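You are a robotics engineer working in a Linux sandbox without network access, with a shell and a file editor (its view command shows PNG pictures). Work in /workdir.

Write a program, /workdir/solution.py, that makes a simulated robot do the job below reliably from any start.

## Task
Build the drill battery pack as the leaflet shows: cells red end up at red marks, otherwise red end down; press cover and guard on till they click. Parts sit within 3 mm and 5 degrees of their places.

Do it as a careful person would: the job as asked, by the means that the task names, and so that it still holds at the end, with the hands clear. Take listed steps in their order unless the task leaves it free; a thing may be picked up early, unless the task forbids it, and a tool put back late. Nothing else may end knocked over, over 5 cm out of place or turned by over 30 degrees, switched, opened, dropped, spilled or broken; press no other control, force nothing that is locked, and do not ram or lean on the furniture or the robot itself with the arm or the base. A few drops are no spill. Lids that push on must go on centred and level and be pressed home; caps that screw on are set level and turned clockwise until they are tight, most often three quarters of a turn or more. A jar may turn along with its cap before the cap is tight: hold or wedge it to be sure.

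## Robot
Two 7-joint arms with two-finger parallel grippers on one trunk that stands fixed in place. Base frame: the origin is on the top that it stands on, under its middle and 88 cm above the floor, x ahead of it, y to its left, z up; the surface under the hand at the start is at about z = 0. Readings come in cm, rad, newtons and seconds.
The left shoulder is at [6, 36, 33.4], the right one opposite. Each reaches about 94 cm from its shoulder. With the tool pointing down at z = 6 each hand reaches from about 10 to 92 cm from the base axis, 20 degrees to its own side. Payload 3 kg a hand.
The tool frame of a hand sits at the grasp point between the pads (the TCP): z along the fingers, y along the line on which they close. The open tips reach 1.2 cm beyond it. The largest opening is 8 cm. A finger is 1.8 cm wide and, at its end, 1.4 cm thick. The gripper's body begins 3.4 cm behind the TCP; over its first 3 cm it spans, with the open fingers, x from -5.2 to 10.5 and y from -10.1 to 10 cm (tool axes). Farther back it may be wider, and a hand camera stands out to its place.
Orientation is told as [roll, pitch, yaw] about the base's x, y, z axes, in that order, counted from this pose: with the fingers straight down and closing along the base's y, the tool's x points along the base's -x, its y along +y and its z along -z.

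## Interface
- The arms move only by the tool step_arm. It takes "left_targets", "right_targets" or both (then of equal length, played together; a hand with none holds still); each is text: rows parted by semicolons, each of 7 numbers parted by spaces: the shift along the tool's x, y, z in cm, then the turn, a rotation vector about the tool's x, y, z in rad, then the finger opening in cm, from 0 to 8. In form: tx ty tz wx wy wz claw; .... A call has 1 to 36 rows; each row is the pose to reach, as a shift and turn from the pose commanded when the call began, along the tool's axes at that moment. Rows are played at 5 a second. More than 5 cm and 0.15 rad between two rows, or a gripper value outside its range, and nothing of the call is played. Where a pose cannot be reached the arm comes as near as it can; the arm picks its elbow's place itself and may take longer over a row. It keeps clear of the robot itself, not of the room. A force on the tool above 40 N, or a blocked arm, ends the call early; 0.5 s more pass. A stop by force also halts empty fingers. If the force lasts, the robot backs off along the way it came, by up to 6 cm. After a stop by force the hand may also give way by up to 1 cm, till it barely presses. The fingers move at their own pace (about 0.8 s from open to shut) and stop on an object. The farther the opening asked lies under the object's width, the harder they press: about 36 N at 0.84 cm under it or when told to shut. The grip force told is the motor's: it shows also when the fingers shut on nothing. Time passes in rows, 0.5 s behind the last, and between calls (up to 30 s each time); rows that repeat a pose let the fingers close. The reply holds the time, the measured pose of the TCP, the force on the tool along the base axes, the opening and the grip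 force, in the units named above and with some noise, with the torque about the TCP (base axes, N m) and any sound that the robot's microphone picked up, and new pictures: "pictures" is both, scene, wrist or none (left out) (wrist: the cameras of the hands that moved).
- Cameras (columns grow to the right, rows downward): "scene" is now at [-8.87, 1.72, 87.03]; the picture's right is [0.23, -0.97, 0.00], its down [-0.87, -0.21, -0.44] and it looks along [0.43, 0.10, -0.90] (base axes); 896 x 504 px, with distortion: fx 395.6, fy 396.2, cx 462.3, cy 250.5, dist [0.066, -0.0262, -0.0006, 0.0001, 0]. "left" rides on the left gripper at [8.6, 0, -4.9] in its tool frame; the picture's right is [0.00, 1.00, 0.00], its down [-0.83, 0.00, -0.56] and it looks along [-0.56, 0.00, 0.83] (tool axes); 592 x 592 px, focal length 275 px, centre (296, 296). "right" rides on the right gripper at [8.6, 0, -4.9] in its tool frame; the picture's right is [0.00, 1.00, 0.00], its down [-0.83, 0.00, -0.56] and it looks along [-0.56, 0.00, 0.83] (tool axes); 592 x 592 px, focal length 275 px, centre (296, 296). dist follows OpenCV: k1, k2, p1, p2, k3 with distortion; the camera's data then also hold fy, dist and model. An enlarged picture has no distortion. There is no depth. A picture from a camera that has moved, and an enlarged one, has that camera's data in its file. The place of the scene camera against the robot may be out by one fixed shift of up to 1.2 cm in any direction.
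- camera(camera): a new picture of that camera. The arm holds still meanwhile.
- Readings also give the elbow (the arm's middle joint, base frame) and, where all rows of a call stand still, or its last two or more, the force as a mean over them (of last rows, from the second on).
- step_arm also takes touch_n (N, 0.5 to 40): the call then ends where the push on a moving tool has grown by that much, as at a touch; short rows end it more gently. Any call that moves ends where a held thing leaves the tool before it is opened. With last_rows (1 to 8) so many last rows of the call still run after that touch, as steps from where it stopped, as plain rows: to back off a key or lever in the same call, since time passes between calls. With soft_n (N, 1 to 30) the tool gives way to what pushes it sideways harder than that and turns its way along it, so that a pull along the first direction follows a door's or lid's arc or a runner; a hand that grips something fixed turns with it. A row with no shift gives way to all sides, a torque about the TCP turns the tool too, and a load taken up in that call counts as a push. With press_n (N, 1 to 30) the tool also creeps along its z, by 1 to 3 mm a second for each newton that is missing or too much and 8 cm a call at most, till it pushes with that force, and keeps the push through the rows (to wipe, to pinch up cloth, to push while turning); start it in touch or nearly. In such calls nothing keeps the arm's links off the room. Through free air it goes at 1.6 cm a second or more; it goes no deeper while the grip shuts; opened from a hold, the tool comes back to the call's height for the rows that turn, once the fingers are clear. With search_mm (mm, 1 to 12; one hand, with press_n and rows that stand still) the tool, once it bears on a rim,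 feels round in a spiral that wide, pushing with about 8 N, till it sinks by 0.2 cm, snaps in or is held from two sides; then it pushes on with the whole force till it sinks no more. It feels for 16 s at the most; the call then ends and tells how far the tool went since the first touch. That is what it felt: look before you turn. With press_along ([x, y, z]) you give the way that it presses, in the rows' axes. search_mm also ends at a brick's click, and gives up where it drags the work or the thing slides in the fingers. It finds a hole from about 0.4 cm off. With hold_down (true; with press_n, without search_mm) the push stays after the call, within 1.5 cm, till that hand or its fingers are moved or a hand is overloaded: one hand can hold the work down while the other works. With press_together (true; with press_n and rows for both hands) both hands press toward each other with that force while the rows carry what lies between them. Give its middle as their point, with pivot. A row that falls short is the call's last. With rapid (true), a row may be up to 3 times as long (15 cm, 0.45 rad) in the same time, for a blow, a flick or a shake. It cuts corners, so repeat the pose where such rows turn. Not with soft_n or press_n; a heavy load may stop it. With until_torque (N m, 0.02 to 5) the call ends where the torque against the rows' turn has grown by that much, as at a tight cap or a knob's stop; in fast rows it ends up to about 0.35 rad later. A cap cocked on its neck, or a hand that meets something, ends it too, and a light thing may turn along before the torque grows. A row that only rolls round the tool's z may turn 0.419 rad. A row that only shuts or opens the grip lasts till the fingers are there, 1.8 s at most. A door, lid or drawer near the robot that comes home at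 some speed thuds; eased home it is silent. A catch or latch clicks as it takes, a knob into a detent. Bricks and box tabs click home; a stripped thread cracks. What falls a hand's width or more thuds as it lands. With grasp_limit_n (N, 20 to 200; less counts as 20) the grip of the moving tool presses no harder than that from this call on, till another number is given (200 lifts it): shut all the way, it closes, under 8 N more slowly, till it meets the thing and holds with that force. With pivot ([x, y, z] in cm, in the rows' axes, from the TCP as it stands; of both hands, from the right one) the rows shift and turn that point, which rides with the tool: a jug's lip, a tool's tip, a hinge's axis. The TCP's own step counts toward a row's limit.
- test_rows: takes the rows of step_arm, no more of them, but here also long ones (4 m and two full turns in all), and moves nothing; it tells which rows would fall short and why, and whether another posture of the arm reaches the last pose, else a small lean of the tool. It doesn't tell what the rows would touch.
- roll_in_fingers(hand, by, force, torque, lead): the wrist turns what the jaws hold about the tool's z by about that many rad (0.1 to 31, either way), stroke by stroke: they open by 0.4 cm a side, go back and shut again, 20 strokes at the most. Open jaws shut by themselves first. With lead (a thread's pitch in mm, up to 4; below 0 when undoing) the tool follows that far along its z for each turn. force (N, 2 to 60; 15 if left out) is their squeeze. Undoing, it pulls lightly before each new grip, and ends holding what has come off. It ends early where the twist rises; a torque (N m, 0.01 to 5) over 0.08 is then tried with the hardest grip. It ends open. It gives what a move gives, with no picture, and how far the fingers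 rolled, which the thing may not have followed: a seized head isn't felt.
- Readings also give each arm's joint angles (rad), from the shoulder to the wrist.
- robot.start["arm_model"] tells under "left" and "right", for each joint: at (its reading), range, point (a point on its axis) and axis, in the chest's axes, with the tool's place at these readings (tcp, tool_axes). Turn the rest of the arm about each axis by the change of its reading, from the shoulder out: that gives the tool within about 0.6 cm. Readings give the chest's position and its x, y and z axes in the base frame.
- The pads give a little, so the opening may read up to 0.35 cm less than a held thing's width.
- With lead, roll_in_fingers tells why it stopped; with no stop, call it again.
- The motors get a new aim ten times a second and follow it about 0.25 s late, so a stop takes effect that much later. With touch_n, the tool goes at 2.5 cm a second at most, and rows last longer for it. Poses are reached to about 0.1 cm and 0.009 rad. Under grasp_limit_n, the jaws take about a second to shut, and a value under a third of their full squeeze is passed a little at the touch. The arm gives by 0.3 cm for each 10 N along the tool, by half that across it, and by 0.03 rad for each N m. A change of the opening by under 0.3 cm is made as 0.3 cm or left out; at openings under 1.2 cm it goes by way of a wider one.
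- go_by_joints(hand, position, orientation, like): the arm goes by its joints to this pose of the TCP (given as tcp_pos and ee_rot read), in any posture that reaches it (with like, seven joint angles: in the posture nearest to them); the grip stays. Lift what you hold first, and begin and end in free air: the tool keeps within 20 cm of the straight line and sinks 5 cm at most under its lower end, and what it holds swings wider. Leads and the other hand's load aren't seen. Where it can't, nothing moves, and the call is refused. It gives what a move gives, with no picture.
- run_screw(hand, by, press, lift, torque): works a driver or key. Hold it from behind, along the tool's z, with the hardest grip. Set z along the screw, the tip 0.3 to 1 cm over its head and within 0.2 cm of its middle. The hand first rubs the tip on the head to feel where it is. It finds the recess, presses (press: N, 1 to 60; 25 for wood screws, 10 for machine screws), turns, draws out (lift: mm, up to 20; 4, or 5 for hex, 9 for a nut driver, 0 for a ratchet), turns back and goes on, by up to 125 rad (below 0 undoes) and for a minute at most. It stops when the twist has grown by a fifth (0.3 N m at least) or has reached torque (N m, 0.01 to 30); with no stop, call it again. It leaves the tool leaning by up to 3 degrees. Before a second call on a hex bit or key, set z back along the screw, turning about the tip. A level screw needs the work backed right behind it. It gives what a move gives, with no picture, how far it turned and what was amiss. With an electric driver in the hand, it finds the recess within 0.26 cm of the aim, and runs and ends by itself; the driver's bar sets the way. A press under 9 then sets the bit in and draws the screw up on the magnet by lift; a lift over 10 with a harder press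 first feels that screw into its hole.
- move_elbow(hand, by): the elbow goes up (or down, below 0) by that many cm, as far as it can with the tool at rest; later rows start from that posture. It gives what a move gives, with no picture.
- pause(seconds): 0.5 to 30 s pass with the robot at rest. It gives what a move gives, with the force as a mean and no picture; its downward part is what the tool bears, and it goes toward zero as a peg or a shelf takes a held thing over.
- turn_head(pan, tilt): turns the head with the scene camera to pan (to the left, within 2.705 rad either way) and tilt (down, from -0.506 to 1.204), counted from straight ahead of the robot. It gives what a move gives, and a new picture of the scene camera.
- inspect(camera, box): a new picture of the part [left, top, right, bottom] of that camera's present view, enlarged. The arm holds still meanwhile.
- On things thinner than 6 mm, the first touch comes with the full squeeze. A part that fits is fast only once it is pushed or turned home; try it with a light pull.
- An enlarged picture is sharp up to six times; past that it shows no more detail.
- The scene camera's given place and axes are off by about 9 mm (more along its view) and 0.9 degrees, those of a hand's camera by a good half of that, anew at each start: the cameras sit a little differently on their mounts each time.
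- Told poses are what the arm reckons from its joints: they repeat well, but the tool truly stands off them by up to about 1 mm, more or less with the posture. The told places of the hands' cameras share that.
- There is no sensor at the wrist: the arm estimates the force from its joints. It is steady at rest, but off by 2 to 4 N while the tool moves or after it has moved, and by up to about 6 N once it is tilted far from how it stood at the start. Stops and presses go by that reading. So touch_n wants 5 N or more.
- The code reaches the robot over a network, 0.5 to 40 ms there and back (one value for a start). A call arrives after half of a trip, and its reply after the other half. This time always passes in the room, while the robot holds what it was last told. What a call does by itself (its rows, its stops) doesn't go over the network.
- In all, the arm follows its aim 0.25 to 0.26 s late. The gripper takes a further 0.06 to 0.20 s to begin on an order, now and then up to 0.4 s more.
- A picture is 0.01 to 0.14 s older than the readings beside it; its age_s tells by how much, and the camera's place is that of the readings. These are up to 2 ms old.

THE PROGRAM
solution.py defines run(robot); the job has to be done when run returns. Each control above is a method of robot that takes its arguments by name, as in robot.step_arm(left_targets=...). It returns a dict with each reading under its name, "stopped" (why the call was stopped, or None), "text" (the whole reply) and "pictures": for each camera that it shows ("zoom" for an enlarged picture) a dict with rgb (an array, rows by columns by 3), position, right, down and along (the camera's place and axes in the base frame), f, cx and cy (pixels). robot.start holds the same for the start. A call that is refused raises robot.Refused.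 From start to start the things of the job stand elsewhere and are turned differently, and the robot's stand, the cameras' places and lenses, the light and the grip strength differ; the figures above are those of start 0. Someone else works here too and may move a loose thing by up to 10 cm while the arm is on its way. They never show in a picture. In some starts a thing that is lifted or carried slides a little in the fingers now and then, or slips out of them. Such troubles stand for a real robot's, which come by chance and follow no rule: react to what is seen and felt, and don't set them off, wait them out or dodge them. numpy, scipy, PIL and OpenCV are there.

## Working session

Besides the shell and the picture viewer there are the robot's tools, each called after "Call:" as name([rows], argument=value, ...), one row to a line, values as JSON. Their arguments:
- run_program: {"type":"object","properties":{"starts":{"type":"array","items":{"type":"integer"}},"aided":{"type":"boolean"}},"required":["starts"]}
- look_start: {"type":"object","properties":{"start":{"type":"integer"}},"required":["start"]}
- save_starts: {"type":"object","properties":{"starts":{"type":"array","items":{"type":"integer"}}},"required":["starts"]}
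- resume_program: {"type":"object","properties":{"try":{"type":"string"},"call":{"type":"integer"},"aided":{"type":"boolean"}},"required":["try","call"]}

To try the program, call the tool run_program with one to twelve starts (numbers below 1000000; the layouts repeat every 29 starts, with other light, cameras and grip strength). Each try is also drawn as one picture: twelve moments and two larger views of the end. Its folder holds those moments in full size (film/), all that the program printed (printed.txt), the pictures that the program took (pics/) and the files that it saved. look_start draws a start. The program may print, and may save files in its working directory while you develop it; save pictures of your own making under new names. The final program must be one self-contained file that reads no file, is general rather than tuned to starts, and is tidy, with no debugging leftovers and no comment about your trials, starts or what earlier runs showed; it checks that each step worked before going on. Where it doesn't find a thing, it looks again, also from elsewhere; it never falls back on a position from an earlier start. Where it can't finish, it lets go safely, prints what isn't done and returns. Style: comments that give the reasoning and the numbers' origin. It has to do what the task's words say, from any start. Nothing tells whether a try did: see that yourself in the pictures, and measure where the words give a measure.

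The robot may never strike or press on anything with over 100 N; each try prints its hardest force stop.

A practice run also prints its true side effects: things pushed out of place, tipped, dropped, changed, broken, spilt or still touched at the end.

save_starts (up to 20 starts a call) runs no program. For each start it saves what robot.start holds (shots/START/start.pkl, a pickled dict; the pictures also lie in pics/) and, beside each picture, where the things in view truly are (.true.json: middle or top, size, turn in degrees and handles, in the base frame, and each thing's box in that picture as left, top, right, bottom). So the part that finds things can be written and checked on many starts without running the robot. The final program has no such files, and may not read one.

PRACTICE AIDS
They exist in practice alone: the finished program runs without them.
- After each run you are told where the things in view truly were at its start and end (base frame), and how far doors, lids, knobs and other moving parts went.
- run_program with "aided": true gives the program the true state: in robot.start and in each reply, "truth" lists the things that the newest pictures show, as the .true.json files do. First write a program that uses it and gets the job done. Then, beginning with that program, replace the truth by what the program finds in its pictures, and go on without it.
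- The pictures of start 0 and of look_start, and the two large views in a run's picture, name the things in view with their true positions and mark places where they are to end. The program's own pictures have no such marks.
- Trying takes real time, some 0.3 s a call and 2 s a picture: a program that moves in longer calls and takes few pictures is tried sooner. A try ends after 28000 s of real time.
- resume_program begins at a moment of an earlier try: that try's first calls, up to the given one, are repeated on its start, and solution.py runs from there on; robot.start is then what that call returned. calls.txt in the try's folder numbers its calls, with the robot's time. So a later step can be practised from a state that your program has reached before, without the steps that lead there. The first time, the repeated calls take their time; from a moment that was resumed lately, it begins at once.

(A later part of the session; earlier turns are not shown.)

```bash
cd /workdir && cat src/a_base.py src/b_view.py
```

```text
"""Build the drill battery pack: back row, front row, link plate, cover, guard.

Lengths are in cm and angles in rad; a pose is a 4 x 4 matrix in the base frame.
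All measuring is done with the hand cameras, which are first calibrated on the case.
"""
from collections import namedtuple
from functools import lru_cache
from itertools import product

import cv2
import numpy as np
from scipy import ndimage
from scipy.optimize import least_squares
from scipy.spatial import cKDTree
from scipy.spatial.transform import Rotation

PI = np.pi

# Sizes of the parts, measured by fitting outlines to calibrated pictures. "Half" sizes run from
# the middle. A part's frame lies in the middle of its underside, with x along its length and
# pointing to the end with the tower. The case's frame lies in its top face, the cell's in its
# middle with z pointing to the red end.
BOARD_TOP = 0.9                     # the job board's thickness; the bench is z = 0
CASE_TOP, CASE_HALF = 3.3, (8.2, 3.8)
PITCH, ROW, POCKET_HALF = 2.64, 2.07, 1.17
MARK_HALF = (1.14, 0.863)           # a red and a white mark together
PIN_X, PIN_TOP = 7.1, 3.3
CELL_R, CELL_HALF, BEVEL = 1.1, 2.15, 0.1
BAND, CONTACT_R = 1.29, (0.88, 0.45)  # where the red starts; the contacts on the green and the red end
PLATE_HALF, PLATE_THICK, HOLE_R = (7.7, 3.4), 0.3, 0.35
TOWER_X, TOWER_HALF, TOWER_TOP = 2.6, (1.3, 1.1), 4.5
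COVER_HALF, COVER_TOP = (8.55, 4.15), 5.0
CHIMNEY_HALF, CHIMNEY_BORE, CHIMNEY_TOP = (1.7, 1.5), (1.4, 1.2), 7.2
GUARD_HALF, GUARD_TOP = (1.7, 1.5), 1.5

# Each part as upright prisms: middle (x), half size, corner radius, bottom, top, colour.
SHAPES = {
    'cell': [(0, (CELL_R, CELL_R), CELL_R, -CELL_HALF, CELL_HALF, 'cell')],
    'plate': [(0, PLATE_HALF, 0.43, 0, PLATE_THICK, 'blue'), (TOWER_X, TOWER_HALF, 0.05, PLATE_THICK, TOWER_TOP, 'dark')],
    'cover': [(0, COVER_HALF, 0.52, 0, COVER_TOP, 'red'), (TOWER_X, CHIMNEY_HALF, 0.05, COVER_TOP, CHIMNEY_TOP, 'red')],
    'guard': [(0, GUARD_HALF, 0.1, 0, GUARD_TOP, 'yellow')],
    'case': [(0, (8.5, 4.1), 0.4, -2.4, 0, 'dark')] + [(x, (0.3, 0.3), 0.3, 0, PIN_TOP, 'dark') for x in (-PIN_X, PIN_X)],
}
# The wooden fittings in the case's frame: x range, y range and top above the bench.
BOARD = ((-34.5, 34.5), (-7.1, 15.2), BOARD_TOP)
TRAY = ((-33.8, -9.0), (2.6, 12.8), 1.6)
JIG = ((-9.9, 9.9), (-5.4, 5.4), 2.1)

# The hand, from the robot's data sheet.
TIP = 1.2                           # the fingertips reach this far beyond the TCP
DOWN = np.diag([-1.0, 1.0, -1.0])   # the tool's axes at roll, pitch, yaw = 0
CAMERA_PLACE = np.array([8.6, 0.0, -4.9])
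CAMERA_AXES = Rotation.from_matrix([[0, -0.8267, -0.5627], [1, 0, 0], [0, -0.5627, 0.8267]]).as_matrix()


class Trouble(Exception):
    """A step did not work out; the text says which."""


# ---------------------------------------------------------------- geometry

def pose(place=(0, 0, 0), axes=np.eye(3)):
    result = np.eye(4)
    result[:3, :3], result[:3, 3] = axes, place
    return result


def shift(x=0.0, y=0.0, z=0.0):
    return pose((x, y, z))


def turn(x=0.0, y=0.0, z=0.0):
    return pose(axes=Rotation.from_rotvec([x, y, z]).as_matrix())


def step(six):
    """The pose made of a shift and a rotation vector."""
    return pose(six[:3], cv2.Rodrigues(np.array(six[3:6], float))[0])


def between(start, end):
    """The shift and rotation vector from one pose to another, along the first one's axes."""
    change = inverse(start) @ end
    return np.r_[change[:3, 3], Rotation.from_matrix(change[:3, :3]).as_rotvec()]


def inverse(frame):
    return pose(-frame[:3, :3].T @ frame[:3, 3], frame[:3, :3].T)


def apply(frame, points):
    return np.asarray(points, float) @ frame[:3, :3].T + frame[:3, 3]


def apply_all(frames, points):
    return points @ frames[:, :3, :3].transpose(0, 2, 1) + frames[:, None, :3, 3]


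def unit(vector):
    return vector / np.maximum(np.linalg.norm(vector, axis=-1, keepdims=True), 1e-9)


def length(vector):
    return float(np.linalg.norm(vector))


def heading(frame):
    return float(np.arctan2(frame[1, 0], frame[0, 0]))


def tool_pose(place, yaw=0.0, pitch=0.0):
    return shift(*place) @ turn(z=yaw) @ turn(y=pitch) @ pose(axes=DOWN)


def at_height(frame, z):
    return shift(z=z - frame[2, 3]) @ frame


def block(xs, ys, zs, gap=0.6):
    """Points that fill the box with these ranges, no farther apart than gap."""
    axes = [np.linspace(low, high, int(np.ceil(abs(high - low) / gap)) + 1) for low, high in (xs, ys, zs)]
    return np.stack(np.meshgrid(*axes, indexing='ij'), -1).reshape(-1, 3)


# ---------------------------------------------------------------- pictures

def ramp(value, low, high):
    return np.clip((value - low) / (high - low), 0, 1)


def tint(rgb, name):
    """How much white-balanced pixels show a colour, from 0 to 1. Ratios keep shadows out of it."""
    r, g, b = rgb[..., 0] + 6, rgb[..., 1] + 6, rgb[..., 2] + 6     # the 6 damps noise in the dark
    if name == 'green':
        return ramp(g / np.maximum(r, b), 1.08, 1.28)
    if name == 'red':
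        return ramp((r - g) / r - 2 * np.maximum(g - b, 0) / r, 0.1, 0.26)
    if name == 'blue':
        return ramp(b / np.maximum(r, 0.9 * g), 1.12, 1.35)
    if name == 'yellow':
        return ramp(g / b, 1.65, 2.05) * ramp(g / r, 0.66, 0.74) * ramp(r / g, 0.92, 1.0)
    if name == 'grey':
        return ramp(np.ptp(rgb, axis=-1) / g, 0.3, 0.2)
    if name == 'cell':
        return np.maximum(tint(rgb, 'green'), tint(rgb, 'red'))
    if name == 'dark':
        return ramp(np.maximum(np.maximum(r, g), b), 100, 70)
    raise ValueError(name)


def finger_blocks(opening):
    """Corners of the pads and of the slanting links behind them, in the tool frame."""
    pad = [(x, y, z) for x in (-0.9, 0.9) for y in (-0.1, 1.4) for z in (-0.9, TIP)]
    link = [(x, y, z) for x in (-1.0, 1.0) for y, z in ((0.8, -0.9), (1.5, 0.0), (1.2, -3.6), (3.0, -2.4), (3.0, -3.6))]
    return [(np.array(part) + (0, opening / 2, 0)) * (1, side, 1) for part in (pad, link) for side in (1, -1)]


class View:
    """A hand camera's picture, with the pose of the tool that it was taken from."""

    def __init__(self, picture, tool, opening, camera):
        self.raw = picture['rgb']
        self.focal = float(picture['f'])
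        self.centre = np.array([picture['cx'], picture['cy']]) - 0.5    # arrays count from a pixel's middle
        self.tool, self.opening, self.camera = tool, opening, camera
        self.cache = {}

    @property
    def frame(self):
        return self.tool @ self.camera.mount

    def pixels(self, local):
        return local[..., :2] / np.maximum(local[..., 2:], 0.3) * self.focal + self.centre

    def project(self, points):
        return self.pixels(apply(inverse(self.frame), points))

    def colours(self, pixels):
        if 'rgb' not in self.cache:
            self.cache['rgb'] = self.raw.astype(np.float32)
        return sample(self.cache['rgb'], pixels) * self.camera.balance

    def layer(self, name):
        if name not in self.cache:
            layer = tint(self.raw * self.camera.balance, name)
            if name == 'cell':                          # its grey contacts lie within its colours
                layer = np.maximum(layer, ndimage.binary_fill_holes(cv2.dilate(layer, np.ones((3, 3))) > 0.2)
                                   & (cv2.erode(layer, np.ones((3, 3))) < 0.2) & (self.layer('grey') > 0.5))
            self.cache[name] = np.float32(layer)
        return self.cache[name]

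    def hue(self):
        """The logarithms of red to green and of green to blue."""
        if 'hue' not in self.cache:
            self.cache['hue'] = -np.diff(np.log(cv2.blur(self.raw * self.camera.balance, (2, 2)) + 6), axis=2)
        return self.cache['hue']

    def region(self, points):
        """1 within the picture of the points' convex hull."""
        mask = np.zeros(self.raw.shape[:2], np.uint8)
        local = apply(inverse(self.frame), points)
        if (local[:, 2] > 0.5).any():
            cv2.fillConvexPoly(mask, cv2.convexHull(np.int32(self.pixels(local[local[:, 2] > 0.5]).round())), 1)
        return mask

    def to_grid(self, image, corner, grain, shape, z):
        """The image as it falls on a level grid at height z, with rows along x and columns along y."""
        lens = np.array([[self.focal, 0, self.centre[0]], [0, self.focal, self.centre[1]], [0, 0, 1]])
        spot = np.array([[0, grain, corner[0]], [grain, 0, corner[1]], [0, 0, z], [0, 0, 1]])
        return cv2.warpPerspective(image, lens @ inverse(self.frame)[:3] @ spot, shape[::-1], flags=cv2.WARP_INVERSE_MAP
                                   + (cv2.INTER_NEAREST if image.dtype == np.uint8 else cv2.INTER_LINEAR))

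    def open_part(self):
        """1 where the picture is not covered by the hand's own fingers or body."""
        if 'open' not in self.cache:
            body = block((-2.2, 2.2), (-10, 10), (-3.6, -3.4), 20)
            mask = np.float32(sum(self.region(apply(self.tool, part)) for part in finger_blocks(self.opening) + [body]) == 0)
            self.cache['open'] = cv2.erode(mask, np.ones((5, 5)), borderValue=0)
        return self.cache['open']

    def shows(self, pixels):
        return sample(self.open_part(), pixels) > 0.99


def sample(image, pixels):
    """The image's values at pixel places of any shape; zero outside it."""
    flat = pixels.reshape(-1, 2).astype(np.float32)
    width = 4096                                        # OpenCV's maps must stay under 32767 a side
    padded = np.zeros((-(-max(len(flat), 1) // width) * width, 2), np.float32)
    padded[:len(flat)] = flat
    values = cv2.remap(image, padded.reshape(-1, width, 2), None, cv2.INTER_LINEAR)
    return values.reshape((-1,) + image.shape[2:])[:len(flat)].reshape(pixels.shape[:-1] + image.shape[2:])


class Camera:
    """What is learnt about one hand camera: its pose on the tool and its white balance."""

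    def __init__(self):
        self.mount = pose(CAMERA_PLACE, CAMERA_AXES)
        self.balance = np.ones(3, np.float32)
        self.calibrated = False


# ---------------------------------------------------------------- outlines and their fit
# An outline is a list of (points, tangents, colour). Seen from the camera, the named colour lies
# to the left of the tangent. 'dark' and 'light' ask for a step in brightness instead.

def rounded_box(middle, half, radius, z, colour, gap=0.4):
    """The rim of a level rounded rectangle, counter-clockwise from above."""
    points, tangents = [], []
    for quarter in range(4):
        a, b = half if quarter % 2 == 0 else half[::-1]
        along = np.linspace(-1, 1, int(2 * (b - radius) / gap) + 3)[1:-1] * (b - radius)
        arc = np.linspace(0, PI / 2, int(1.6 * radius / gap + 0.5) + 2)[1:-1]
        side = np.r_[np.c_[np.full(len(along), a), along],
                     np.c_[a - radius + radius * np.cos(arc), b - radius + radius * np.sin(arc)]]
        direction = np.r_[np.tile([0, 1], (len(along), 1)), np.c_[-np.sin(arc), np.cos(arc)]]
        spin = turn(z=quarter * PI / 2)[:2, :2].T
        points.append(side @ spin + middle)
        tangents.append(direction @ spin)
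    points, tangents = np.concatenate(points), np.concatenate(tangents)
    return np.c_[points, np.full(len(points), z)], np.c_[tangents, np.zeros(len(points))], colour


CASE_OUTLINE = ([rounded_box((k * PITCH, 0), MARK_HALF, 0, 0, 'light') for k in range(-2, 3)]
                + [rounded_box((k * PITCH, y), (POCKET_HALF,) * 2, 0.73, 0, 'dark')
                   for k in range(-2, 3) for y in (-ROW, ROW)]
                + [rounded_box((0, 0), CASE_HALF, 0.4, 0, 'any')])


def corner_points(prism):
    """Points on the rounded corners of a prism's plan."""
    x, half, radius = prism[:3]
    angles = np.arange(0.025, 2 * PI, 0.05)
    ring = np.c_[np.cos(angles), np.sin(angles)]
    return np.sign(ring) * np.subtract(half, radius) + radius * ring + (x, 0)


def hull_points(prism, frame):
    plan = corner_points(prism)[::4]
    return apply(frame, np.r_[np.c_[plan, np.full(len(plan), prism[3])], np.c_[plan, np.full(len(plan), prism[4])]])


def silhouette(prism, eye):
    """The edges of a prism between the faces that the eye sees and those that it does not."""
    x, half, radius, low, high, colour = prism
    points, tangents, _ = rounded_box((x, 0), half, radius, 0, colour, 0.25 if half[0] < 2 else 0.5)
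    facing = np.cross(eye - points, tangents)[:, 2] > 0
    pieces = [(points[facing != seen] + (0, 0, z), tangents[facing != seen] * (way if seen else -way), colour)
              for z, seen, way in ((high, eye[2] > high, 1), (low, eye[2] < low, -1))]
    if facing.any() and high - low > 1:
        plan, heights = corner_points(prism), np.arange(low + 0.25, high - 0.2, 0.25)
        bearing = np.angle(((plan - eye[:2]) @ (1, 1j)) / (x - eye[:2] @ (1, 1j)))
        for spot, way in ((plan[bearing.argmin()], 1), (plan[bearing.argmax()], -1)):
            pieces.append((np.c_[np.tile(spot, (len(heights), 1)), heights], np.tile((0, 0, way), (len(heights), 1)), colour))
    return pieces


def cell_outline(eye, focal):
    """A cell's bevelled silhouette, the edge of its red band and the contact on the end in view."""
    pieces = silhouette(SHAPES['cell'][0], eye)
    for points, tangents, _ in pieces[:2]:              # of the bevel's two circles the outer one shows
        normals = np.cross(tangents, eye - points)
        narrow = abs(normals[:, 2]) > np.linalg.norm(normals[:, :2], axis=1)
        points *= np.where(narrow[:, None], (1 - BEVEL / CELL_R, 1 - BEVEL / CELL_R, 1), (1, 1, 1 - BEVEL / CELL_HALF))
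    points, tangents, _ = rounded_box((0, 0), (CELL_R,) * 2, CELL_R, BAND, 'red', 0.25)
    near = np.cross(unit(eye - points), tangents)[:, 2] > 0.15
    pieces.append((points[near], tangents[near], 'red'))
    end = np.sign(eye[2])
    radius = CONTACT_R[int(end > 0)]
    if (CELL_R - radius) * focal / length(eye) < 3.5:   # so thin a ring round the contact is a blur
        del pieces[int(end < 0)]
    elif abs(eye[2]) - CELL_HALF > 0.3 * length(eye):
        points, tangents, _ = rounded_box((0, 0), (radius,) * 2, radius, end * CELL_HALF, 'cell', 0.25)
        pieces.append((points, -end * tangents, 'cell'))
    return pieces


def outline_of(kind, eye, focal):
    """A part's outline for an eye at this place in the part's frame."""
    if kind == 'case':
        return CASE_OUTLINE
    if kind == 'cell':
        return cell_outline(eye, focal)
    pieces = [piece for prism in SHAPES[kind] for piece in silhouette(prism, eye)]
    if kind == 'cover':
        pieces.append(rounded_box((TOWER_X, 0), CHIMNEY_BORE, 0, CHIMNEY_TOP, 'dark', 0.25))
    return pieces


def find_edges(view, frame, kind, reach, floor):
    """Looks for the edge of each outline point above the floor, within reach (cm) across it.

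    Returns the points in view, the edges' normals in the picture, the edges' places along those
    normals, and which of them were found.
    """
    to_camera = inverse(view.frame) @ frame
    outline = outline_of(kind, inverse(to_camera)[:3, 3], view.focal)
    points = np.concatenate([piece[0] for piece in outline])
    tangents = np.concatenate([piece[1] for piece in outline])
    names = np.concatenate([[piece[2]] * len(piece[0]) for piece in outline])
    local = apply(to_camera, points)
    spots = view.pixels(local)
    along = unit(view.pixels(apply(to_camera, points + 0.01 * tangents)) - spots)
    normals = along[:, ::-1] * (-1, 1)                  # these point away from the named colour
    keep = (local[:, 2] > 1) & (apply(frame, points)[:, 2] > floor)
    keep &= view.shows(spots + 3 * normals) & view.shows(spots - 3 * normals)
    points, names, spots, along, normals = points[keep], names[keep], spots[keep], along[keep], normals[keep]
    if not keep.any():
        return points, normals, np.zeros(0), np.zeros(0, bool)
    width = np.clip(reach * view.focal / np.median(local[keep, 2]), 2, 40)
    offsets = np.arange(-int(width) - 3, int(width) + 3.1, 0.5)
    across = spots[:, None] + normals[:, None] * offsets[:, None]
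    profile = sum(view.colours(across + k * along[:, None]) for k in (-1.5, 0, 1.5)) / 3
    # Steps are taken over 2 px; the colours on both sides are read 2.5 px from the edge.
    strength = np.linalg.norm(profile[:, 7:-3] - profile[:, 3:-7], axis=2)
    inner, outer, offsets = profile[:, :-10], profile[:, 10:], offsets[5:-5]
    fits = np.ones_like(strength)
    for name in set(names):
        rows = names == name
        if name in ('dark', 'light'):
            brighter = inner[rows].max(2) > outer[rows].max(2)
            fits[rows] = brighter == (name == 'light')
        elif name != 'any':
            fits[rows] = tint(inner[rows], name) * (1 - 0.8 * tint(outer[rows], name))
    peak = (strength[:, 1:-1] >= strength[:, :-2]) & (strength[:, 1:-1] > strength[:, 2:]) & (strength[:, 1:-1] > 5)
    peak &= view.shows(across[:, 6:-6]) & (fits[:, 1:-1] > 0.12)
    merit = peak * np.sqrt(strength[:, 1:-1]) * fits[:, 1:-1] / (1 + (offsets[1:-1] / width) ** 2)
    best, each = merit.argmax(1) + 1, np.arange(len(points))
    before, top, after = (strength[each, best + k] for k in (-1, 0, 1))
    fine = 0.25 * (before - after) / np.minimum(before - 2 * top + after, -1e-6)    # the parabola's crest
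    return points, normals, (spots * normals).sum(1) + offsets[best] + fine, merit.max(1) > 0


def fit_part(views, kind, guess, spread, reaches=(0.5, 0.25, 0.12), axes=np.eye(3), floor=-9.0):
    """Moves a part from the guessed pose until its outline lies on the pictures' edges.

    spread tells how far it is expected from there: three shifts and three turns, along axes.
    Returns the pose and the share of the outline in view that has an edge within 0.06 cm or 1 px.
    """
    spread, x, hinge = np.asarray(spread, float), np.zeros(6), pose(guess[:3, 3], axes)
    part = inverse(hinge) @ guess
    for reach in reaches:
        edges, scale, total = [], [], 0
        for view in views:
            to_hinge = inverse(view.frame) @ hinge
            points, normals, places, found = find_edges(view, hinge @ step(x) @ part, kind, reach, floor)
            edges.append((view, to_hinge, apply(part, points[found]), normals[found], places[found]))
            scale.append(view.focal / apply(to_hinge @ step(x) @ part, points[found])[:, 2])
            total += len(points)
        scale = np.concatenate(scale)
        if len(scale) < 12:
            return guess, 0.0

        def misses(x):
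            move = step(x)
            return np.concatenate([(view.pixels(apply(to_hinge @ move, points)) * normals).sum(1) - places
                                   for view, to_hinge, points, normals, places in edges])

        slope = np.array([misses(x + 1e-4 * row) - misses(x) for row in np.eye(6)]).T / 1e-4
        for tolerance in (reach / 2, reach / 4, reach / 6, reach / 6):
            # Cauchy weights. Neighbouring points err together, so each counts as 1 px of noise.
            miss = misses(x)
            weight = 1 / (1 + (miss / np.maximum(tolerance * scale, 0.5)) ** 2)
            x = x - np.linalg.solve(slope.T * weight @ slope + np.diag(spread ** -2),
                                    slope.T * weight @ miss + x / spread ** 2)
    return hinge @ step(x) @ part, float((abs(misses(x)) < np.maximum(0.06 * scale, 1)).sum() / total)


def calibrate(camera, sightings):
    """Sets the camera's mount so that the sightings (view, case's pose in the camera's frame) agree.

    Returns the level case's pose and the largest disagreement that is left, in cm.
    """
    nominal = pose(CAMERA_PLACE, CAMERA_AXES)
    first = sightings[0][0].tool @ nominal @ sightings[0][1]
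    guess = shift(*first[:2, 3], CASE_TOP) @ turn(z=heading(first))
    spots = block((-6, 6), (-3, 3), (0, 0), 6)

    def misses(x):
        case, mount = guess @ step([*x[:3], 0, 0, x[3]]), nominal @ step(x[4:])
        return np.array([np.cross(unit(apply(seen, spots)), apply(inverse(view.tool @ mount) @ case, spots))
                         for view, seen in sightings])

    # The data sheet's mount errors are 5 mm and half a degree; the case's height is known well.
    spread = np.array([2, 2, 0.05, 0.2] + [0.6] * 3 + [0.01] * 3)
    x = least_squares(lambda x: np.r_[misses(x).ravel() / 0.03, x / spread], np.zeros(10), x_scale=spread).x
    camera.mount = nominal @ step(x[4:])
    for view, _ in sightings:
        view.cache.pop('open', None)
    return guess @ step([*x[:3], 0, 0, x[3]]), np.linalg.norm(misses(x), axis=2).max()


def find_case(view, around, span):
    """Matches the bright strip of marks on its dark block against the picture, laid flat."""
    grain = 0.15
    ticks = np.arange(-span, span, grain)
    x, y = np.meshgrid(around[0] + ticks, around[1] + ticks, indexing='ij')
    spots = view.project(np.dstack([x, y, np.full_like(x, CASE_TOP)]))
    flat = np.where(view.shows(spots), np.sqrt(view.colours(spots).max(2)), 12).astype(np.float32)
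    u, v = np.meshgrid(*[np.arange(-60, 61) * grain] * 2, indexing='ij')
    best = (0.0, None)
    for yaw in np.radians(np.arange(-135, -44, 3)):     # its label faces the robot, give or take
        a, b = u * np.cos(yaw) + v * np.sin(yaw), v * np.cos(yaw) - u * np.sin(yaw)
        face = (abs(a) < CASE_HALF[0] - 0.3) & (abs(b) < CASE_HALF[1] - 0.3)
        marks = (abs(a) < 2.5 * PITCH) & (abs(b) < MARK_HALF[1]) & (abs((a / PITCH + 0.5) % 1 - 0.5) < MARK_HALF[0] / PITCH)
        pattern = np.where(face, marks - marks[face].mean(), 0).astype(np.float32)
        mean, power = (cv2.filter2D(image, -1, np.float32(face / face.sum())) for image in (flat, flat ** 2))
        match = cv2.filter2D(flat, -1, pattern / length(pattern)) / np.sqrt(face.sum() * (power - mean ** 2 + 1))
        spot = np.unravel_index(match.argmax(), match.shape)
        if match[spot] > best[0]:
            best = (match[spot], shift(x[spot], y[spot], CASE_TOP) @ turn(z=yaw))
    return best[1] if best[0] > 0.6 else None


def mark_colours(views, case):
    """The colour of each pocket's mark, by (column, row); read beside its printed sign."""
    colours = {}
    for column, row in product(range(-2, 3), (-1, 1)):
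        spots = apply(case, [(column * PITCH + x, row * 0.43, 0) for x in (-0.8, -0.65, 0.65, 0.8)])
        seen = [view.colours(view.project(spots))[view.shows(view.project(spots))] for view in views]
        colours[column, row] = np.median(np.concatenate(seen), axis=0)
    return colours
```

```bash
cd /workdir && cat src/c_scene.py src/d_arm.py
```

```text
# ---------------------------------------------------------------- finding the parts

CORNER, EXTENT = np.array([4.0, -46.0]), np.array([60.0, 116.0])    # the stretch of bench that the arms work on
COUNTS = {'cover': 1, 'plate': 1, 'guard': 1, 'cell': 10}


class Part:
    def __init__(self, kind, frame):
        self.kind, self.frame = kind, frame

    @property
    def upright(self):
        return abs(self.frame[2, 2]) > 0.97


def probes(kind, grow):
    """A few rings of points round a part's main body, this far outside its walls."""
    _, half, radius, low, high, _ = SHAPES[kind][0]
    heights = np.linspace(low + 0.2 * (high - low), high - 0.1, 2 if high - low < 2 else 3)
    return np.concatenate([rounded_box((0, 0), np.add(half, grow), max(radius + grow, 0), z, '', 0.6 * half[1])[0]
                           for z in heights])


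def lays(kind):
    """The ways in which a part may rest, turned in steps; halfway up, they serve for bench and board."""
    if kind == 'cell':
        ways = [shift(z=CELL_HALF)] + [shift(z=CELL_R) @ turn(z=yaw) @ turn(y=PI / 2) for yaw in np.arange(0, PI, PI / 10)]
    else:
        ways = [turn(z=yaw) for yaw in (np.arange(0, PI / 2, PI / 10) if kind == 'guard' else np.arange(0, PI, PI / 30))]
    return [shift(z=BOARD_TOP / 2) @ way for way in ways]


def guesses(views, kind):
    """Poses, the best first, at which the part's inside has its colour in all views and its outside not."""
    grain, rise = 0.3, 0.45
    shape = tuple(int(n) for n in EXTENT / grain)
    colour, top = SHAPES[kind][0][5], SHAPES[kind][0][4] - SHAPES[kind][0][3] + BOARD_TOP
    images = [np.dstack([view.layer(colour) * view.open_part(), view.open_part()]) for view in views]
    sums = np.array([sum(view.to_grid(image, CORNER, grain, shape, z) for view, image in zip(views, images))
                     for z in np.arange(0, top + rise, rise)])
    volume = sums[..., 0] / np.maximum(sums[..., 1], 2)     # one view alone proves nothing
    found = []
    for lay in lays(kind):
        middle = apply(lay, probes(kind, -0.3))[:, 2].mean()
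        spots = np.argwhere(cv2.blur(volume[int(round(middle / rise))], (9, 9) if kind == 'plate' else (3, 3)) > 0.45)
        score = np.zeros(shape, np.float32)
        for grow, weight in ((-0.3, 1), (0.45, -0.6)):
            x, y, z = np.round(apply(lay, probes(kind, grow)) / (grain, grain, rise)).astype(int).T
            score[tuple(spots.T)] += weight * volume[np.clip(z, 0, len(volume) - 1), np.clip(spots[:, :1] + x, 0, shape[0] - 1),
                                                     np.clip(spots[:, 1:] + y, 0, shape[1] - 1)].mean(1)
        peaks = np.argwhere((score > 0.35) & (score == cv2.dilate(score, np.ones((7, 7)))))
        found += [(score[tuple(peak)], shift(*(CORNER + peak * grain)) @ lay) for peak in peaks]
    return [frame for _, frame in sorted(found, key=lambda each: -each[0])]


def shown(views, points, colour):
    """The share of these points that have the colour, in the views that hold them."""
    values = [sample(view.layer(colour), view.project(points))[view.shows(view.project(points))] for view in views]
    return np.concatenate(values + [[0]]).mean()


def ring(radius, z):
    return rounded_box((0, 0), (radius, radius), radius, z, '')[0]


def redness(views, frame):
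    """How red the end of a cell looks that its z points to."""
    return shown(views, apply(frame, ring(0.85, CELL_HALF - 0.3)), 'red')


def red_end_first(views, frame):
    """The cell's pose with z toward its red end. Of a standing cell only the upper end is sure to show."""
    other = frame @ turn(x=PI)
    return frame if redness(views, frame) > (0.4 if frame[2, 2] > 0.7 else redness(views, other)) else other


def bare_wood(view, on_board, bench, board):
    """Where a picture shows the bench or the board, given their hues. Shade and glare only scale a hue."""
    hue = view.hue()

    def like(reference, low, high):
        scale = hue @ reference / (reference @ reference)
        return (scale > low) & (scale < high) & (np.linalg.norm(hue - scale[..., None] * reference, axis=2) < 0.06)

    return like(bench, 0.55, 1.5) | on_board & like(board, 0.7, 1.22)


class Scene:
    """What is known of the bench: the case, the loose parts, and a height map of all other things."""

    GRAIN, RISE, LEVELS = 0.15, 0.5, 36
    TALL = 33.0                                         # taken for what reaches the top level

    def __init__(self, case):
        self.case, self.parts = case, []
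        self.packed = {}                                # the parts that are in the pack, by step
        self.shape = tuple(int(n) for n in EXTENT / self.GRAIN)
        self.places = CORNER + self.GRAIN * np.indices(self.shape).transpose(1, 2, 0)
        self.free = np.tile(self.inside(BOARD, self.places), (self.LEVELS, 1, 1))    # the board holds only the job
        self.hues, self.others = None, None

    def inside(self, fitting, places, margin=0.0):
        (x0, x1), (y0, y1), _ = fitting
        x, y = np.moveaxis((np.asarray(places)[..., :2] - self.case[:2, 3]) @ self.case[:2, :2], -1, 0)
        return (x > x0 - margin) & (x < x1 + margin) & (y > y0 - margin) & (y < y1 + margin)

    def settle(self, views, kind, guess):
        """Fits a part from a rough guess. Returns the pose and the share of its outline that was found.

        The guess may be turned by a half or a quarter. Lying level is preferred to leaning.
        """
        views = [view for view in views if view.shows(view.project(guess[:3, 3]))]
        place, standing = guess[:3, 3], kind == 'cell' and abs(guess[2, 2]) > 0.7
        base = BOARD_TOP * self.inside(BOARD, place, 0.5)
        if kind != 'cell':
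            levels = [shift(*place[:2], base) @ turn(z=heading(guess) + by) for by in (0, PI / 2 if kind == 'guard' else PI)]
        elif standing:
            levels = [red_end_first(views, shift(*place[:2], base + CELL_HALF))]
        else:
            along = turn(z=np.arctan2(guess[1, 2], guess[0, 2])) @ turn(y=PI / 2)
            levels = [red_end_first(views, shift(*place[:2], base + CELL_R) @ along)]
        floor = TRAY[2] + 0.3 if standing and self.inside(TRAY, place) else -9
        reaches = (0.7, 0.35, 0.2, 0.12)
        fits = [fit_part(views, kind, level, [0.5, 0.5, 0.03, 0.004, 0.004, 0.15], reaches, floor=floor) for level in levels]
        if not standing and max(share for _, share in fits) < 0.8:
            leans = [turn(x, y) for x, y in ((0.3, 0), (-0.3, 0), (0, 0.3), (0, -0.3))] if kind == 'guard' else [np.eye(4)]
            for level, lean in product(levels, leans):
                start = shift(*place[:2], level[2, 3] - base + BOARD_TOP / 2) @ lean @ pose(axes=level[:3, :3])
                frame, share = fit_part(views, kind, start, [0.5, 0.5, 0.5, 0.15, 0.15, 0.15], reaches)
                fits.append((frame, share - 0.08))
        return max(fits, key=lambda fit: fit[1])

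    def refit(self, view, part):
        """Fits a known part to one close view; what rests level keeps its height."""
        level = part.upright if part.kind == 'cell' else part.frame[2, 2] > 0.9998
        floor = TRAY[2] + 0.3 if part.kind == 'cell' and level and self.inside(TRAY, part.frame[:3, 3]) else -9
        spread = [0.4, 0.4, 0.03, 0.004, 0.004, 0.1] if level else [0.4, 0.4, 0.12, 0.04, 0.04, 0.1]
        return fit_part([view], part.kind, part.frame, spread, (0.6, 0.3, 0.15, 0.1), floor=floor)

    def find(self, views, kind, count):
        """Adds up to count parts of this kind that the views show."""
        tried = [part.frame[:3, 3] for part in self.parts if part.kind == kind]
        for guess in guesses(views, kind):
            if count == 0 or len(tried) > 25:
                break
            if any(length(guess[:2, 3] - place[:2]) < 1.9 for place in tried):
                continue
            if self.inside(JIG, guess[:3, 3], -1):      # that is the pack itself
                continue
            if kind == 'cell' and shown(views, apply(guess, probes(kind, -0.3)), 'green') < 0.04:
                continue
            frame, share = self.settle(views, kind, guess)
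            tried.append(guess[:3, 3])
            if kind == 'cell' and frame[2, 2] > -0.7 and redness(views, frame) < 0.3:
                continue
            if share > (0.45 if kind == 'cell' else 0.55):  # wrong guesses score about 0.3, right ones 0.8
                self.parts.append(Part(kind, frame))
                count -= 1

    def carve(self, views):
        """Marks as free all the air that a camera has looked through, onto bare wood or a known part."""
        board = apply(at_height(self.case, BOARD_TOP), block(*BOARD[:2], (0, 0), 1))
        around = apply(at_height(self.case, 0), block(*np.add(BOARD[:2], (-6, 6)), (0, 0), 1))
        if self.hues is None:                           # most of the board, and of the strip round it, is bare
            self.hues = [np.median(np.concatenate([sample(view.hue(), view.project(spots))[view.shows(view.project(spots))]
                                                   for view in views]), axis=0)
                         for spots in (around[~self.inside(BOARD, around, 1)], board[~self.inside(TRAY, board)])]
        for view in views:
            clear = bare_wood(view, view.region(board) > 0, *self.hues)
            for part in self.parts:
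                for prism in SHAPES[part.kind]:
                    clear |= (view.region(hull_points(prism, part.frame)) > 0) & (view.layer(prism[5]) > 0.3)
            # Specks and seams up to 4 px wide are no things.
            clear = cv2.morphologyEx(np.uint8(clear), cv2.MORPH_CLOSE, np.ones((5, 5))) * np.uint8(view.open_part())
            for level, free in enumerate(self.free):
                free |= view.to_grid(clear, CORNER, self.GRAIN, self.shape, (level + 0.5) * self.RISE) > 0
        filled = self.LEVELS - np.argmin(self.free[::-1], axis=0)
        heights = np.where(self.free.all(0), 0, np.where(self.free[-1], (filled + 0.5) * self.RISE, self.TALL))
        self.others = cv2.morphologyEx(np.float32(heights), cv2.MORPH_OPEN, np.ones((5, 5)))    # nor are needles


@lru_cache(maxsize=None)
def skin(kind, gap):
    """Points all over a part's faces, about gap apart."""
    rings = []
    for x, half, radius, low, high, _ in SHAPES[kind]:
        walls = [(0, z) for z in np.linspace(low, high, int((high - low) / gap) + 2)]
        for inset, z in walls + list(product(np.arange(0, min(half), gap), (low, high))):
            rings.append(rounded_box((x, 0), np.subtract(half, inset), max(radius - inset, 0), z, '', gap)[0])
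    return np.concatenate(rings)


def finger_points(opening):
    """Points on the pads and on the links that slant outward behind them, in the tool frame."""
    slant = block((-1, 1), (1.4, 1.4), (-3.4, -0.5), 0.7)
    slant[:, 1] -= 0.55 * (slant[:, 2] + 0.5)
    one = np.r_[block((-0.9, 0.9), (0, 1.4), (-0.9, TIP), 0.7), slant] + (0, opening / 2, 0)
    return np.r_[one, one * (1, -1, 1)]


# The rest of the hand, measured in the other hand's pictures: the body's underside and walls, the
# box on its back, the camera on its bracket, and the flange.
HAND_POINTS = np.concatenate(
    [block((-1.9, 1.9), (-10.1, 10.1), (-3.4, -3.4), 0.8)]
    + [block((x, x), (-10.1, 10.1), (z, z), 1.0) for half, z in ((2.4, -5), (3.2, -8), (3.2, -10)) for x in (-half, half)]
    + [block((-5.2, -2), (-1.6, 1.6), (-4.4, -4.4), 0.8), block((-5.2, -5.2), (-1.6, 1.6), (-8, -4.4), 0.8),
       apply(pose(CAMERA_PLACE, CAMERA_AXES), block((-1.2, 1.2), (-1.2, 1.2), (-1.8, 0), 0.9)), block((3, 8), (0, 0), (-6, -6))]
    + [rounded_box((0, 0), (r, r), r, z, '', 1.5)[0] for r, z in ((4.5, -10.3), (8, -12.5), (8, -15))])


class Chart:
    """The heights of everything on the bench, widened by a few margins.

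    Nothing counts as open underneath, so a pose that is clear can be reached straight from above.
    """

    MARGINS = (0.15, 0.3, 0.6, 1.2, 2.1)

    def __init__(self, scene, lifted=()):
        self.grain, heights = scene.GRAIN, scene.others.copy()
        for fitting in (BOARD, TRAY, JIG):
            heights = np.maximum(heights, np.float32(fitting[2] * scene.inside(fitting, scene.places)))
        self.shape = heights.shape
        for part in [Part('case', scene.case), *scene.packed.values(), *(part for part in scene.parts if part not in lifted)]:
            points = apply(part.frame, skin(part.kind, 0.1))
            np.maximum.at(heights.reshape(-1), self.index(points), np.float32(points[:, 2]))
        self.layers = []
        for more in np.diff(self.MARGINS, prepend=0):
            size = 2 * int(round(more / self.grain)) + 1
            heights = cv2.dilate(heights, cv2.getStructuringElement(cv2.MORPH_ELLIPSE, (size, size)))
            self.layers.append(heights.reshape(-1))

    def index(self, points):
        cells = np.int32((points[..., :2] - CORNER) / self.grain + 0.5)
        return np.clip(cells[..., 0], 0, self.shape[0] - 1) * self.shape[1] + np.clip(cells[..., 1], 0, self.shape[1] - 1)

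    def room(self, points, headroom=0.8):
        """How many of the margins each set of points keeps: sideways, and times headroom upward."""
        index = self.index(points)
        return sum((points[..., 2] - layer[index]).min(-1) > 0.1 + headroom * margin
                   for layer, margin in zip(self.layers, self.MARGINS))

# ---------------------------------------------------------------- the arms

LINK_SKIN = 6.5 * unit(block((-1, 1), (-1, 1), (-1, -0.01), 0.7))   # the links are about 13 cm thick


def spins(axis, angles):
    return Rotation.from_rotvec(np.outer(np.nan_to_num(angles), axis))


def angle_about(axis, start, end):
    """The angle about an axis from one direction to another."""
    return np.arctan2(np.cross(start, end) @ axis, (start * end).sum(-1) - (start @ axis) * (end @ axis))


def two_turns(outer, inner, start, end, flip):
    """The angles about two square axes that bring start to end; flip picks one of two answers."""
    a, b = end @ outer, start @ inner
    c = flip * np.sqrt((end ** 2).sum(-1) - a ** 2 - b ** 2)
    halfway = a[..., None] * outer + np.asarray(b)[..., None] * inner + c[..., None] * np.cross(outer, inner)
    return angle_about(outer, halfway, end), angle_about(inner, start, halfway)


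class Arm:
    """One arm: its kinematics, its moves and its camera."""

    def __init__(self, robot, side):
        self.robot, self.side, self.camera = robot, side, Camera()
        model = robot.start['arm_model'][side]
        chest = pose(robot.start['chest position'], np.array(robot.start['chest axes']).T)
        self.rest, (self.low, self.high) = np.array(model['at']), np.array(model['range']).T
        self.pivots, self.axes = apply(chest, model['point']), unit(np.array(model['axis']) @ chest[:3, :3].T)
        self.rest_tool = chest @ pose(model['tcp'], Rotation.from_matrix(np.array(model['tool_axes']).T).as_matrix())
        self.flange = apply(inverse(self.rest_tool), self.pivots[6])    # in the tool frame
        self.clicks = 0                                 # how many the microphone has heard in this arm's moves
        self.note(robot.start)
        self.aim, self.grip = self.tool, 8.0
        self.load, self.hold = None, None               # the part in the fingers, and how they hold it
        self.case, self.parked = None, False            # the case's pose as this arm has measured it

    def note(self, reply):
        side = self.side
        self.tool = pose(reply[side + '_tcp_pos'], Rotation.from_euler('xyz', reply[side + '_ee_rot']).as_matrix() @ DOWN)
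        self.joints, self.opening = np.array(reply[side + '_joint angles']), reply[side + '_opening']
        self.reply = reply
        self.clicks += any(line.startswith('heard') and ('snap' in line or 'click' in line) for line in reply['text'].split('\n'))

    # -- kinematics

    def forward(self, joints):
        """Tool poses, joint pivots and joint axes for a batch of postures."""
        count = len(joints)
        spin, move = np.tile(np.eye(3), (count, 1, 1)), np.zeros((count, 3))
        pivots, axes = np.zeros((count, 7, 3)), np.zeros((count, 7, 3))
        for k, (pivot, axis) in enumerate(zip(self.pivots, self.axes)):
            pivots[:, k], axes[:, k] = spin @ pivot + move, spin @ axis
            spin = spin @ Rotation.from_rotvec(np.outer(joints[:, k] - self.rest[k], axis)).as_matrix()
            move = pivots[:, k] - spin @ pivot
        tools = np.tile(np.eye(4), (count, 1, 1))
        tools[:, :3, :3], tools[:, :3, 3] = spin @ self.rest_tool[:3, :3], spin @ self.rest_tool[:3, 3] + move
        return tools, pivots, axes

    def postures(self, goal):
        """All postures that reach a pose, in closed form, for every 0.04 rad of the last joint.

        Axes 1 to 3 meet in the shoulder and axes 5 and 6 in the wrist. So the distance between
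        the two gives joint 4, the shoulder's bearing from the hand gives 5 and 6, and the turn
        that is left gives 1 to 3.
        """
        axes, (shoulder, elbow, wrist, flange) = self.axes, self.pivots[[0, 3, 4, 6]]
        change = goal @ inverse(self.rest_tool)
        q7 = np.tile(np.arange(self.low[6], self.high[6], 0.04) - self.rest[6], 4)
        flips = np.repeat([[1, 1], [1, -1], [-1, 1], [-1, -1]], len(q7) // 4, axis=0).T
        seen = spins(axes[6], q7).apply(apply(inverse(change), shoulder) - flange) + flange - wrist
        upper, lower = shoulder - elbow, wrist - elbow
        with np.errstate(invalid='ignore'):             # NaN marks what is out of reach
            bend = np.arccos((upper @ upper + lower @ lower - (seen ** 2).sum(1)) / (2 * length(upper) * length(lower)))
            now = angle_about(axes[3], upper, lower) % (2 * PI)
            q4 = 2 * PI - bend - now
            q5, q6 = two_turns(axes[4], axes[5], seen, spins(axes[3], -q4).apply(upper) - lower, flips[0])
            left = Rotation.from_matrix(change[:3, :3]) * (
                spins(axes[3], q4) * spins(axes[4], q5) * spins(axes[5], q6) * spins(axes[6], q7)).inv()
            q1, q2 = two_turns(axes[0], axes[1], axes[2], left.apply(axes[2]), flips[1])
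            q3 = angle_about(axes[2], axes[1], ((spins(axes[0], q1) * spins(axes[1], q2)).inv() * left).apply(axes[1]))
            joints = (np.c_[q1, q2, q3, q4, q5, q6, q7] + self.rest - self.low) % (2 * PI) + self.low
            return joints[((joints > self.low + 0.04) & (joints < self.high - 0.04)).all(1)]

    def strain(self, joints):
        """How far postures are from easy ones.

        Easy means elbow up, not stretched out, and 0.3 rad of room to every stop, for closer to
        a stop the arm starts to swing its elbow on its own.
        """
        _, q2, q3, q4, q5, _, _ = joints.T
        crowded = np.maximum(0.3 - np.minimum(self.high - joints, joints - self.low), 0)
        return ((1.5 * np.sin(q2) * np.sin(q3)) ** 2 + (0.8 * q3) ** 2 + (0.4 * q5) ** 2
                + (5 * np.maximum(1.1 - q4, 0)) ** 2 + ((8 * crowded) ** 2).sum(-1))

    def posture(self, goal, near=None):
        """The easiest posture for a pose, or the one nearest to a given one; None if there is none."""
        choice = self.postures(goal)
        if not len(choice):
            return None
        return choice[np.argmin(self.strain(choice) + (0 if near is None else 3 * ((choice - near) ** 2).sum(1)))]

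    def link_points(self, joints):
        """Points under and beside the wrist and the forearm, for a batch of postures."""
        _, pivots, axes = self.forward(joints)
        elbow, wrist, flange = pivots[:, 3], pivots[:, 4], pivots[:, 6]
        middles = [flange, wrist, wrist + 6 * axes[:, 5], wrist - 6 * axes[:, 5]] + [wrist + k * (elbow - wrist) for k in (0.25, 0.5)]
        return (np.stack(middles, 1)[:, :, None] + LINK_SKIN).reshape(len(joints), -1, 3)

    # -- moves

    def rows(self, goals, pace, hold=0):
        """Rows along straight lines through the goals, pace cm a row at most."""
        poses, last = [], self.aim
        for goal in goals:
            way = between(last, goal)
            count = max(1, int(np.ceil(max(length(way[:3]) / pace, length(way[3:]) / 0.13))))
            poses += [last @ step(way * (k + 1) / count) for k in range(count)]
            last = goal
        return poses + [last] * hold

    def text(self, poses):
        return {self.side + '_targets': ';'.join(' '.join('%.4f' % v for v in (*between(self.aim, row), self.grip))
                                                 for row in poses)}

    def can_glide(self, *goals):
        return 'fall short' not in self.robot.test_rows(**self.text(goals))['text']

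    def glide(self, *goals, pace=3.0, hold=0, **options):
        """Straight moves. Returns whether the tool got there without a stop."""
        poses = self.rows(goals, pace, hold)
        for first in range(0, len(poses), 36):
            part = poses[first:first + 36]
            self.note(self.robot.step_arm(**self.text(part), **options))
            arrived = not self.reply['stopped'] and 'out of reach' not in self.reply['text']
            # Rows count from the commanded pose, which is only known while the tool follows it.
            lag = between(part[-1], self.tool)
            self.aim = part[-1] if arrived and length(lag[:3]) < 0.2 and length(lag[3:]) < 0.015 else self.tool
            if not arrived:
                return False
        return True

    def push(self, force, rows, **options):
        """Presses straight down for so many rows."""
        self.note(self.robot.step_arm(**self.text([self.aim] * rows), press_n=force,
                                      press_along=(-self.aim[2, :3]).tolist(), **options))
        self.aim = self.tool

        self.grip = opening
        self.glide(self.aim, hold=1)

    def swing(self, goal, joints):
        """A move by joints. Returns whether the tool got there, or None if the robot refused the move."""
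        axes = goal[:3, :3] @ DOWN
        yaw = heading(axes)
        level = turn(z=-yaw)[:3, :3] @ axes
        angles = np.arctan2(-level[1, 2], level[1, 1]), np.arctan2(-level[2, 0], level[0, 0]), yaw
        try:
            self.note(self.robot.go_by_joints(hand=self.side, position=goal[:3, 3].tolist(), like=joints.tolist(),
                                              orientation=[float(angle) for angle in angles]))
        except self.robot.Refused:
            return None
        arrived = length(between(goal, self.tool)[:3]) < 0.3 and not self.reply['stopped']
        self.aim = goal if arrived else self.tool
        return arrived

    def look(self, points=None):
        """A picture: the whole view, or enlarged to just hold these points."""
        if points is None:
            picture = self.robot.camera(camera=self.side)['pictures'][self.side]
        else:
            whole = self.robot.start['pictures'][self.side]
            size = whole['rgb'].shape[0]
            spots = View(whole, self.tool, self.opening, self.camera).project(points)
            half = int(np.clip(np.ptp(spots, axis=0).max() / 2 + 5, size / 8, size / 2))
            x, y = np.clip((spots.min(0) + spots.max(0)) / 2, half, size - half).astype(int).tolist()
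            picture = self.robot.inspect(camera=self.side, box=[x - half, y - half, x + half, y + half])['pictures']['zoom']
        return self.view(picture)

    def view(self, picture):
        # The camera's told axes have more digits than the tool's, so they give the tool's turn.
        axes = Rotation.from_matrix(np.array([picture['right'], picture['down'], picture['along']]).T).as_matrix()
        return View(picture, pose(self.tool[:3, 3], axes @ CAMERA_AXES.T), self.opening, self.camera)
```

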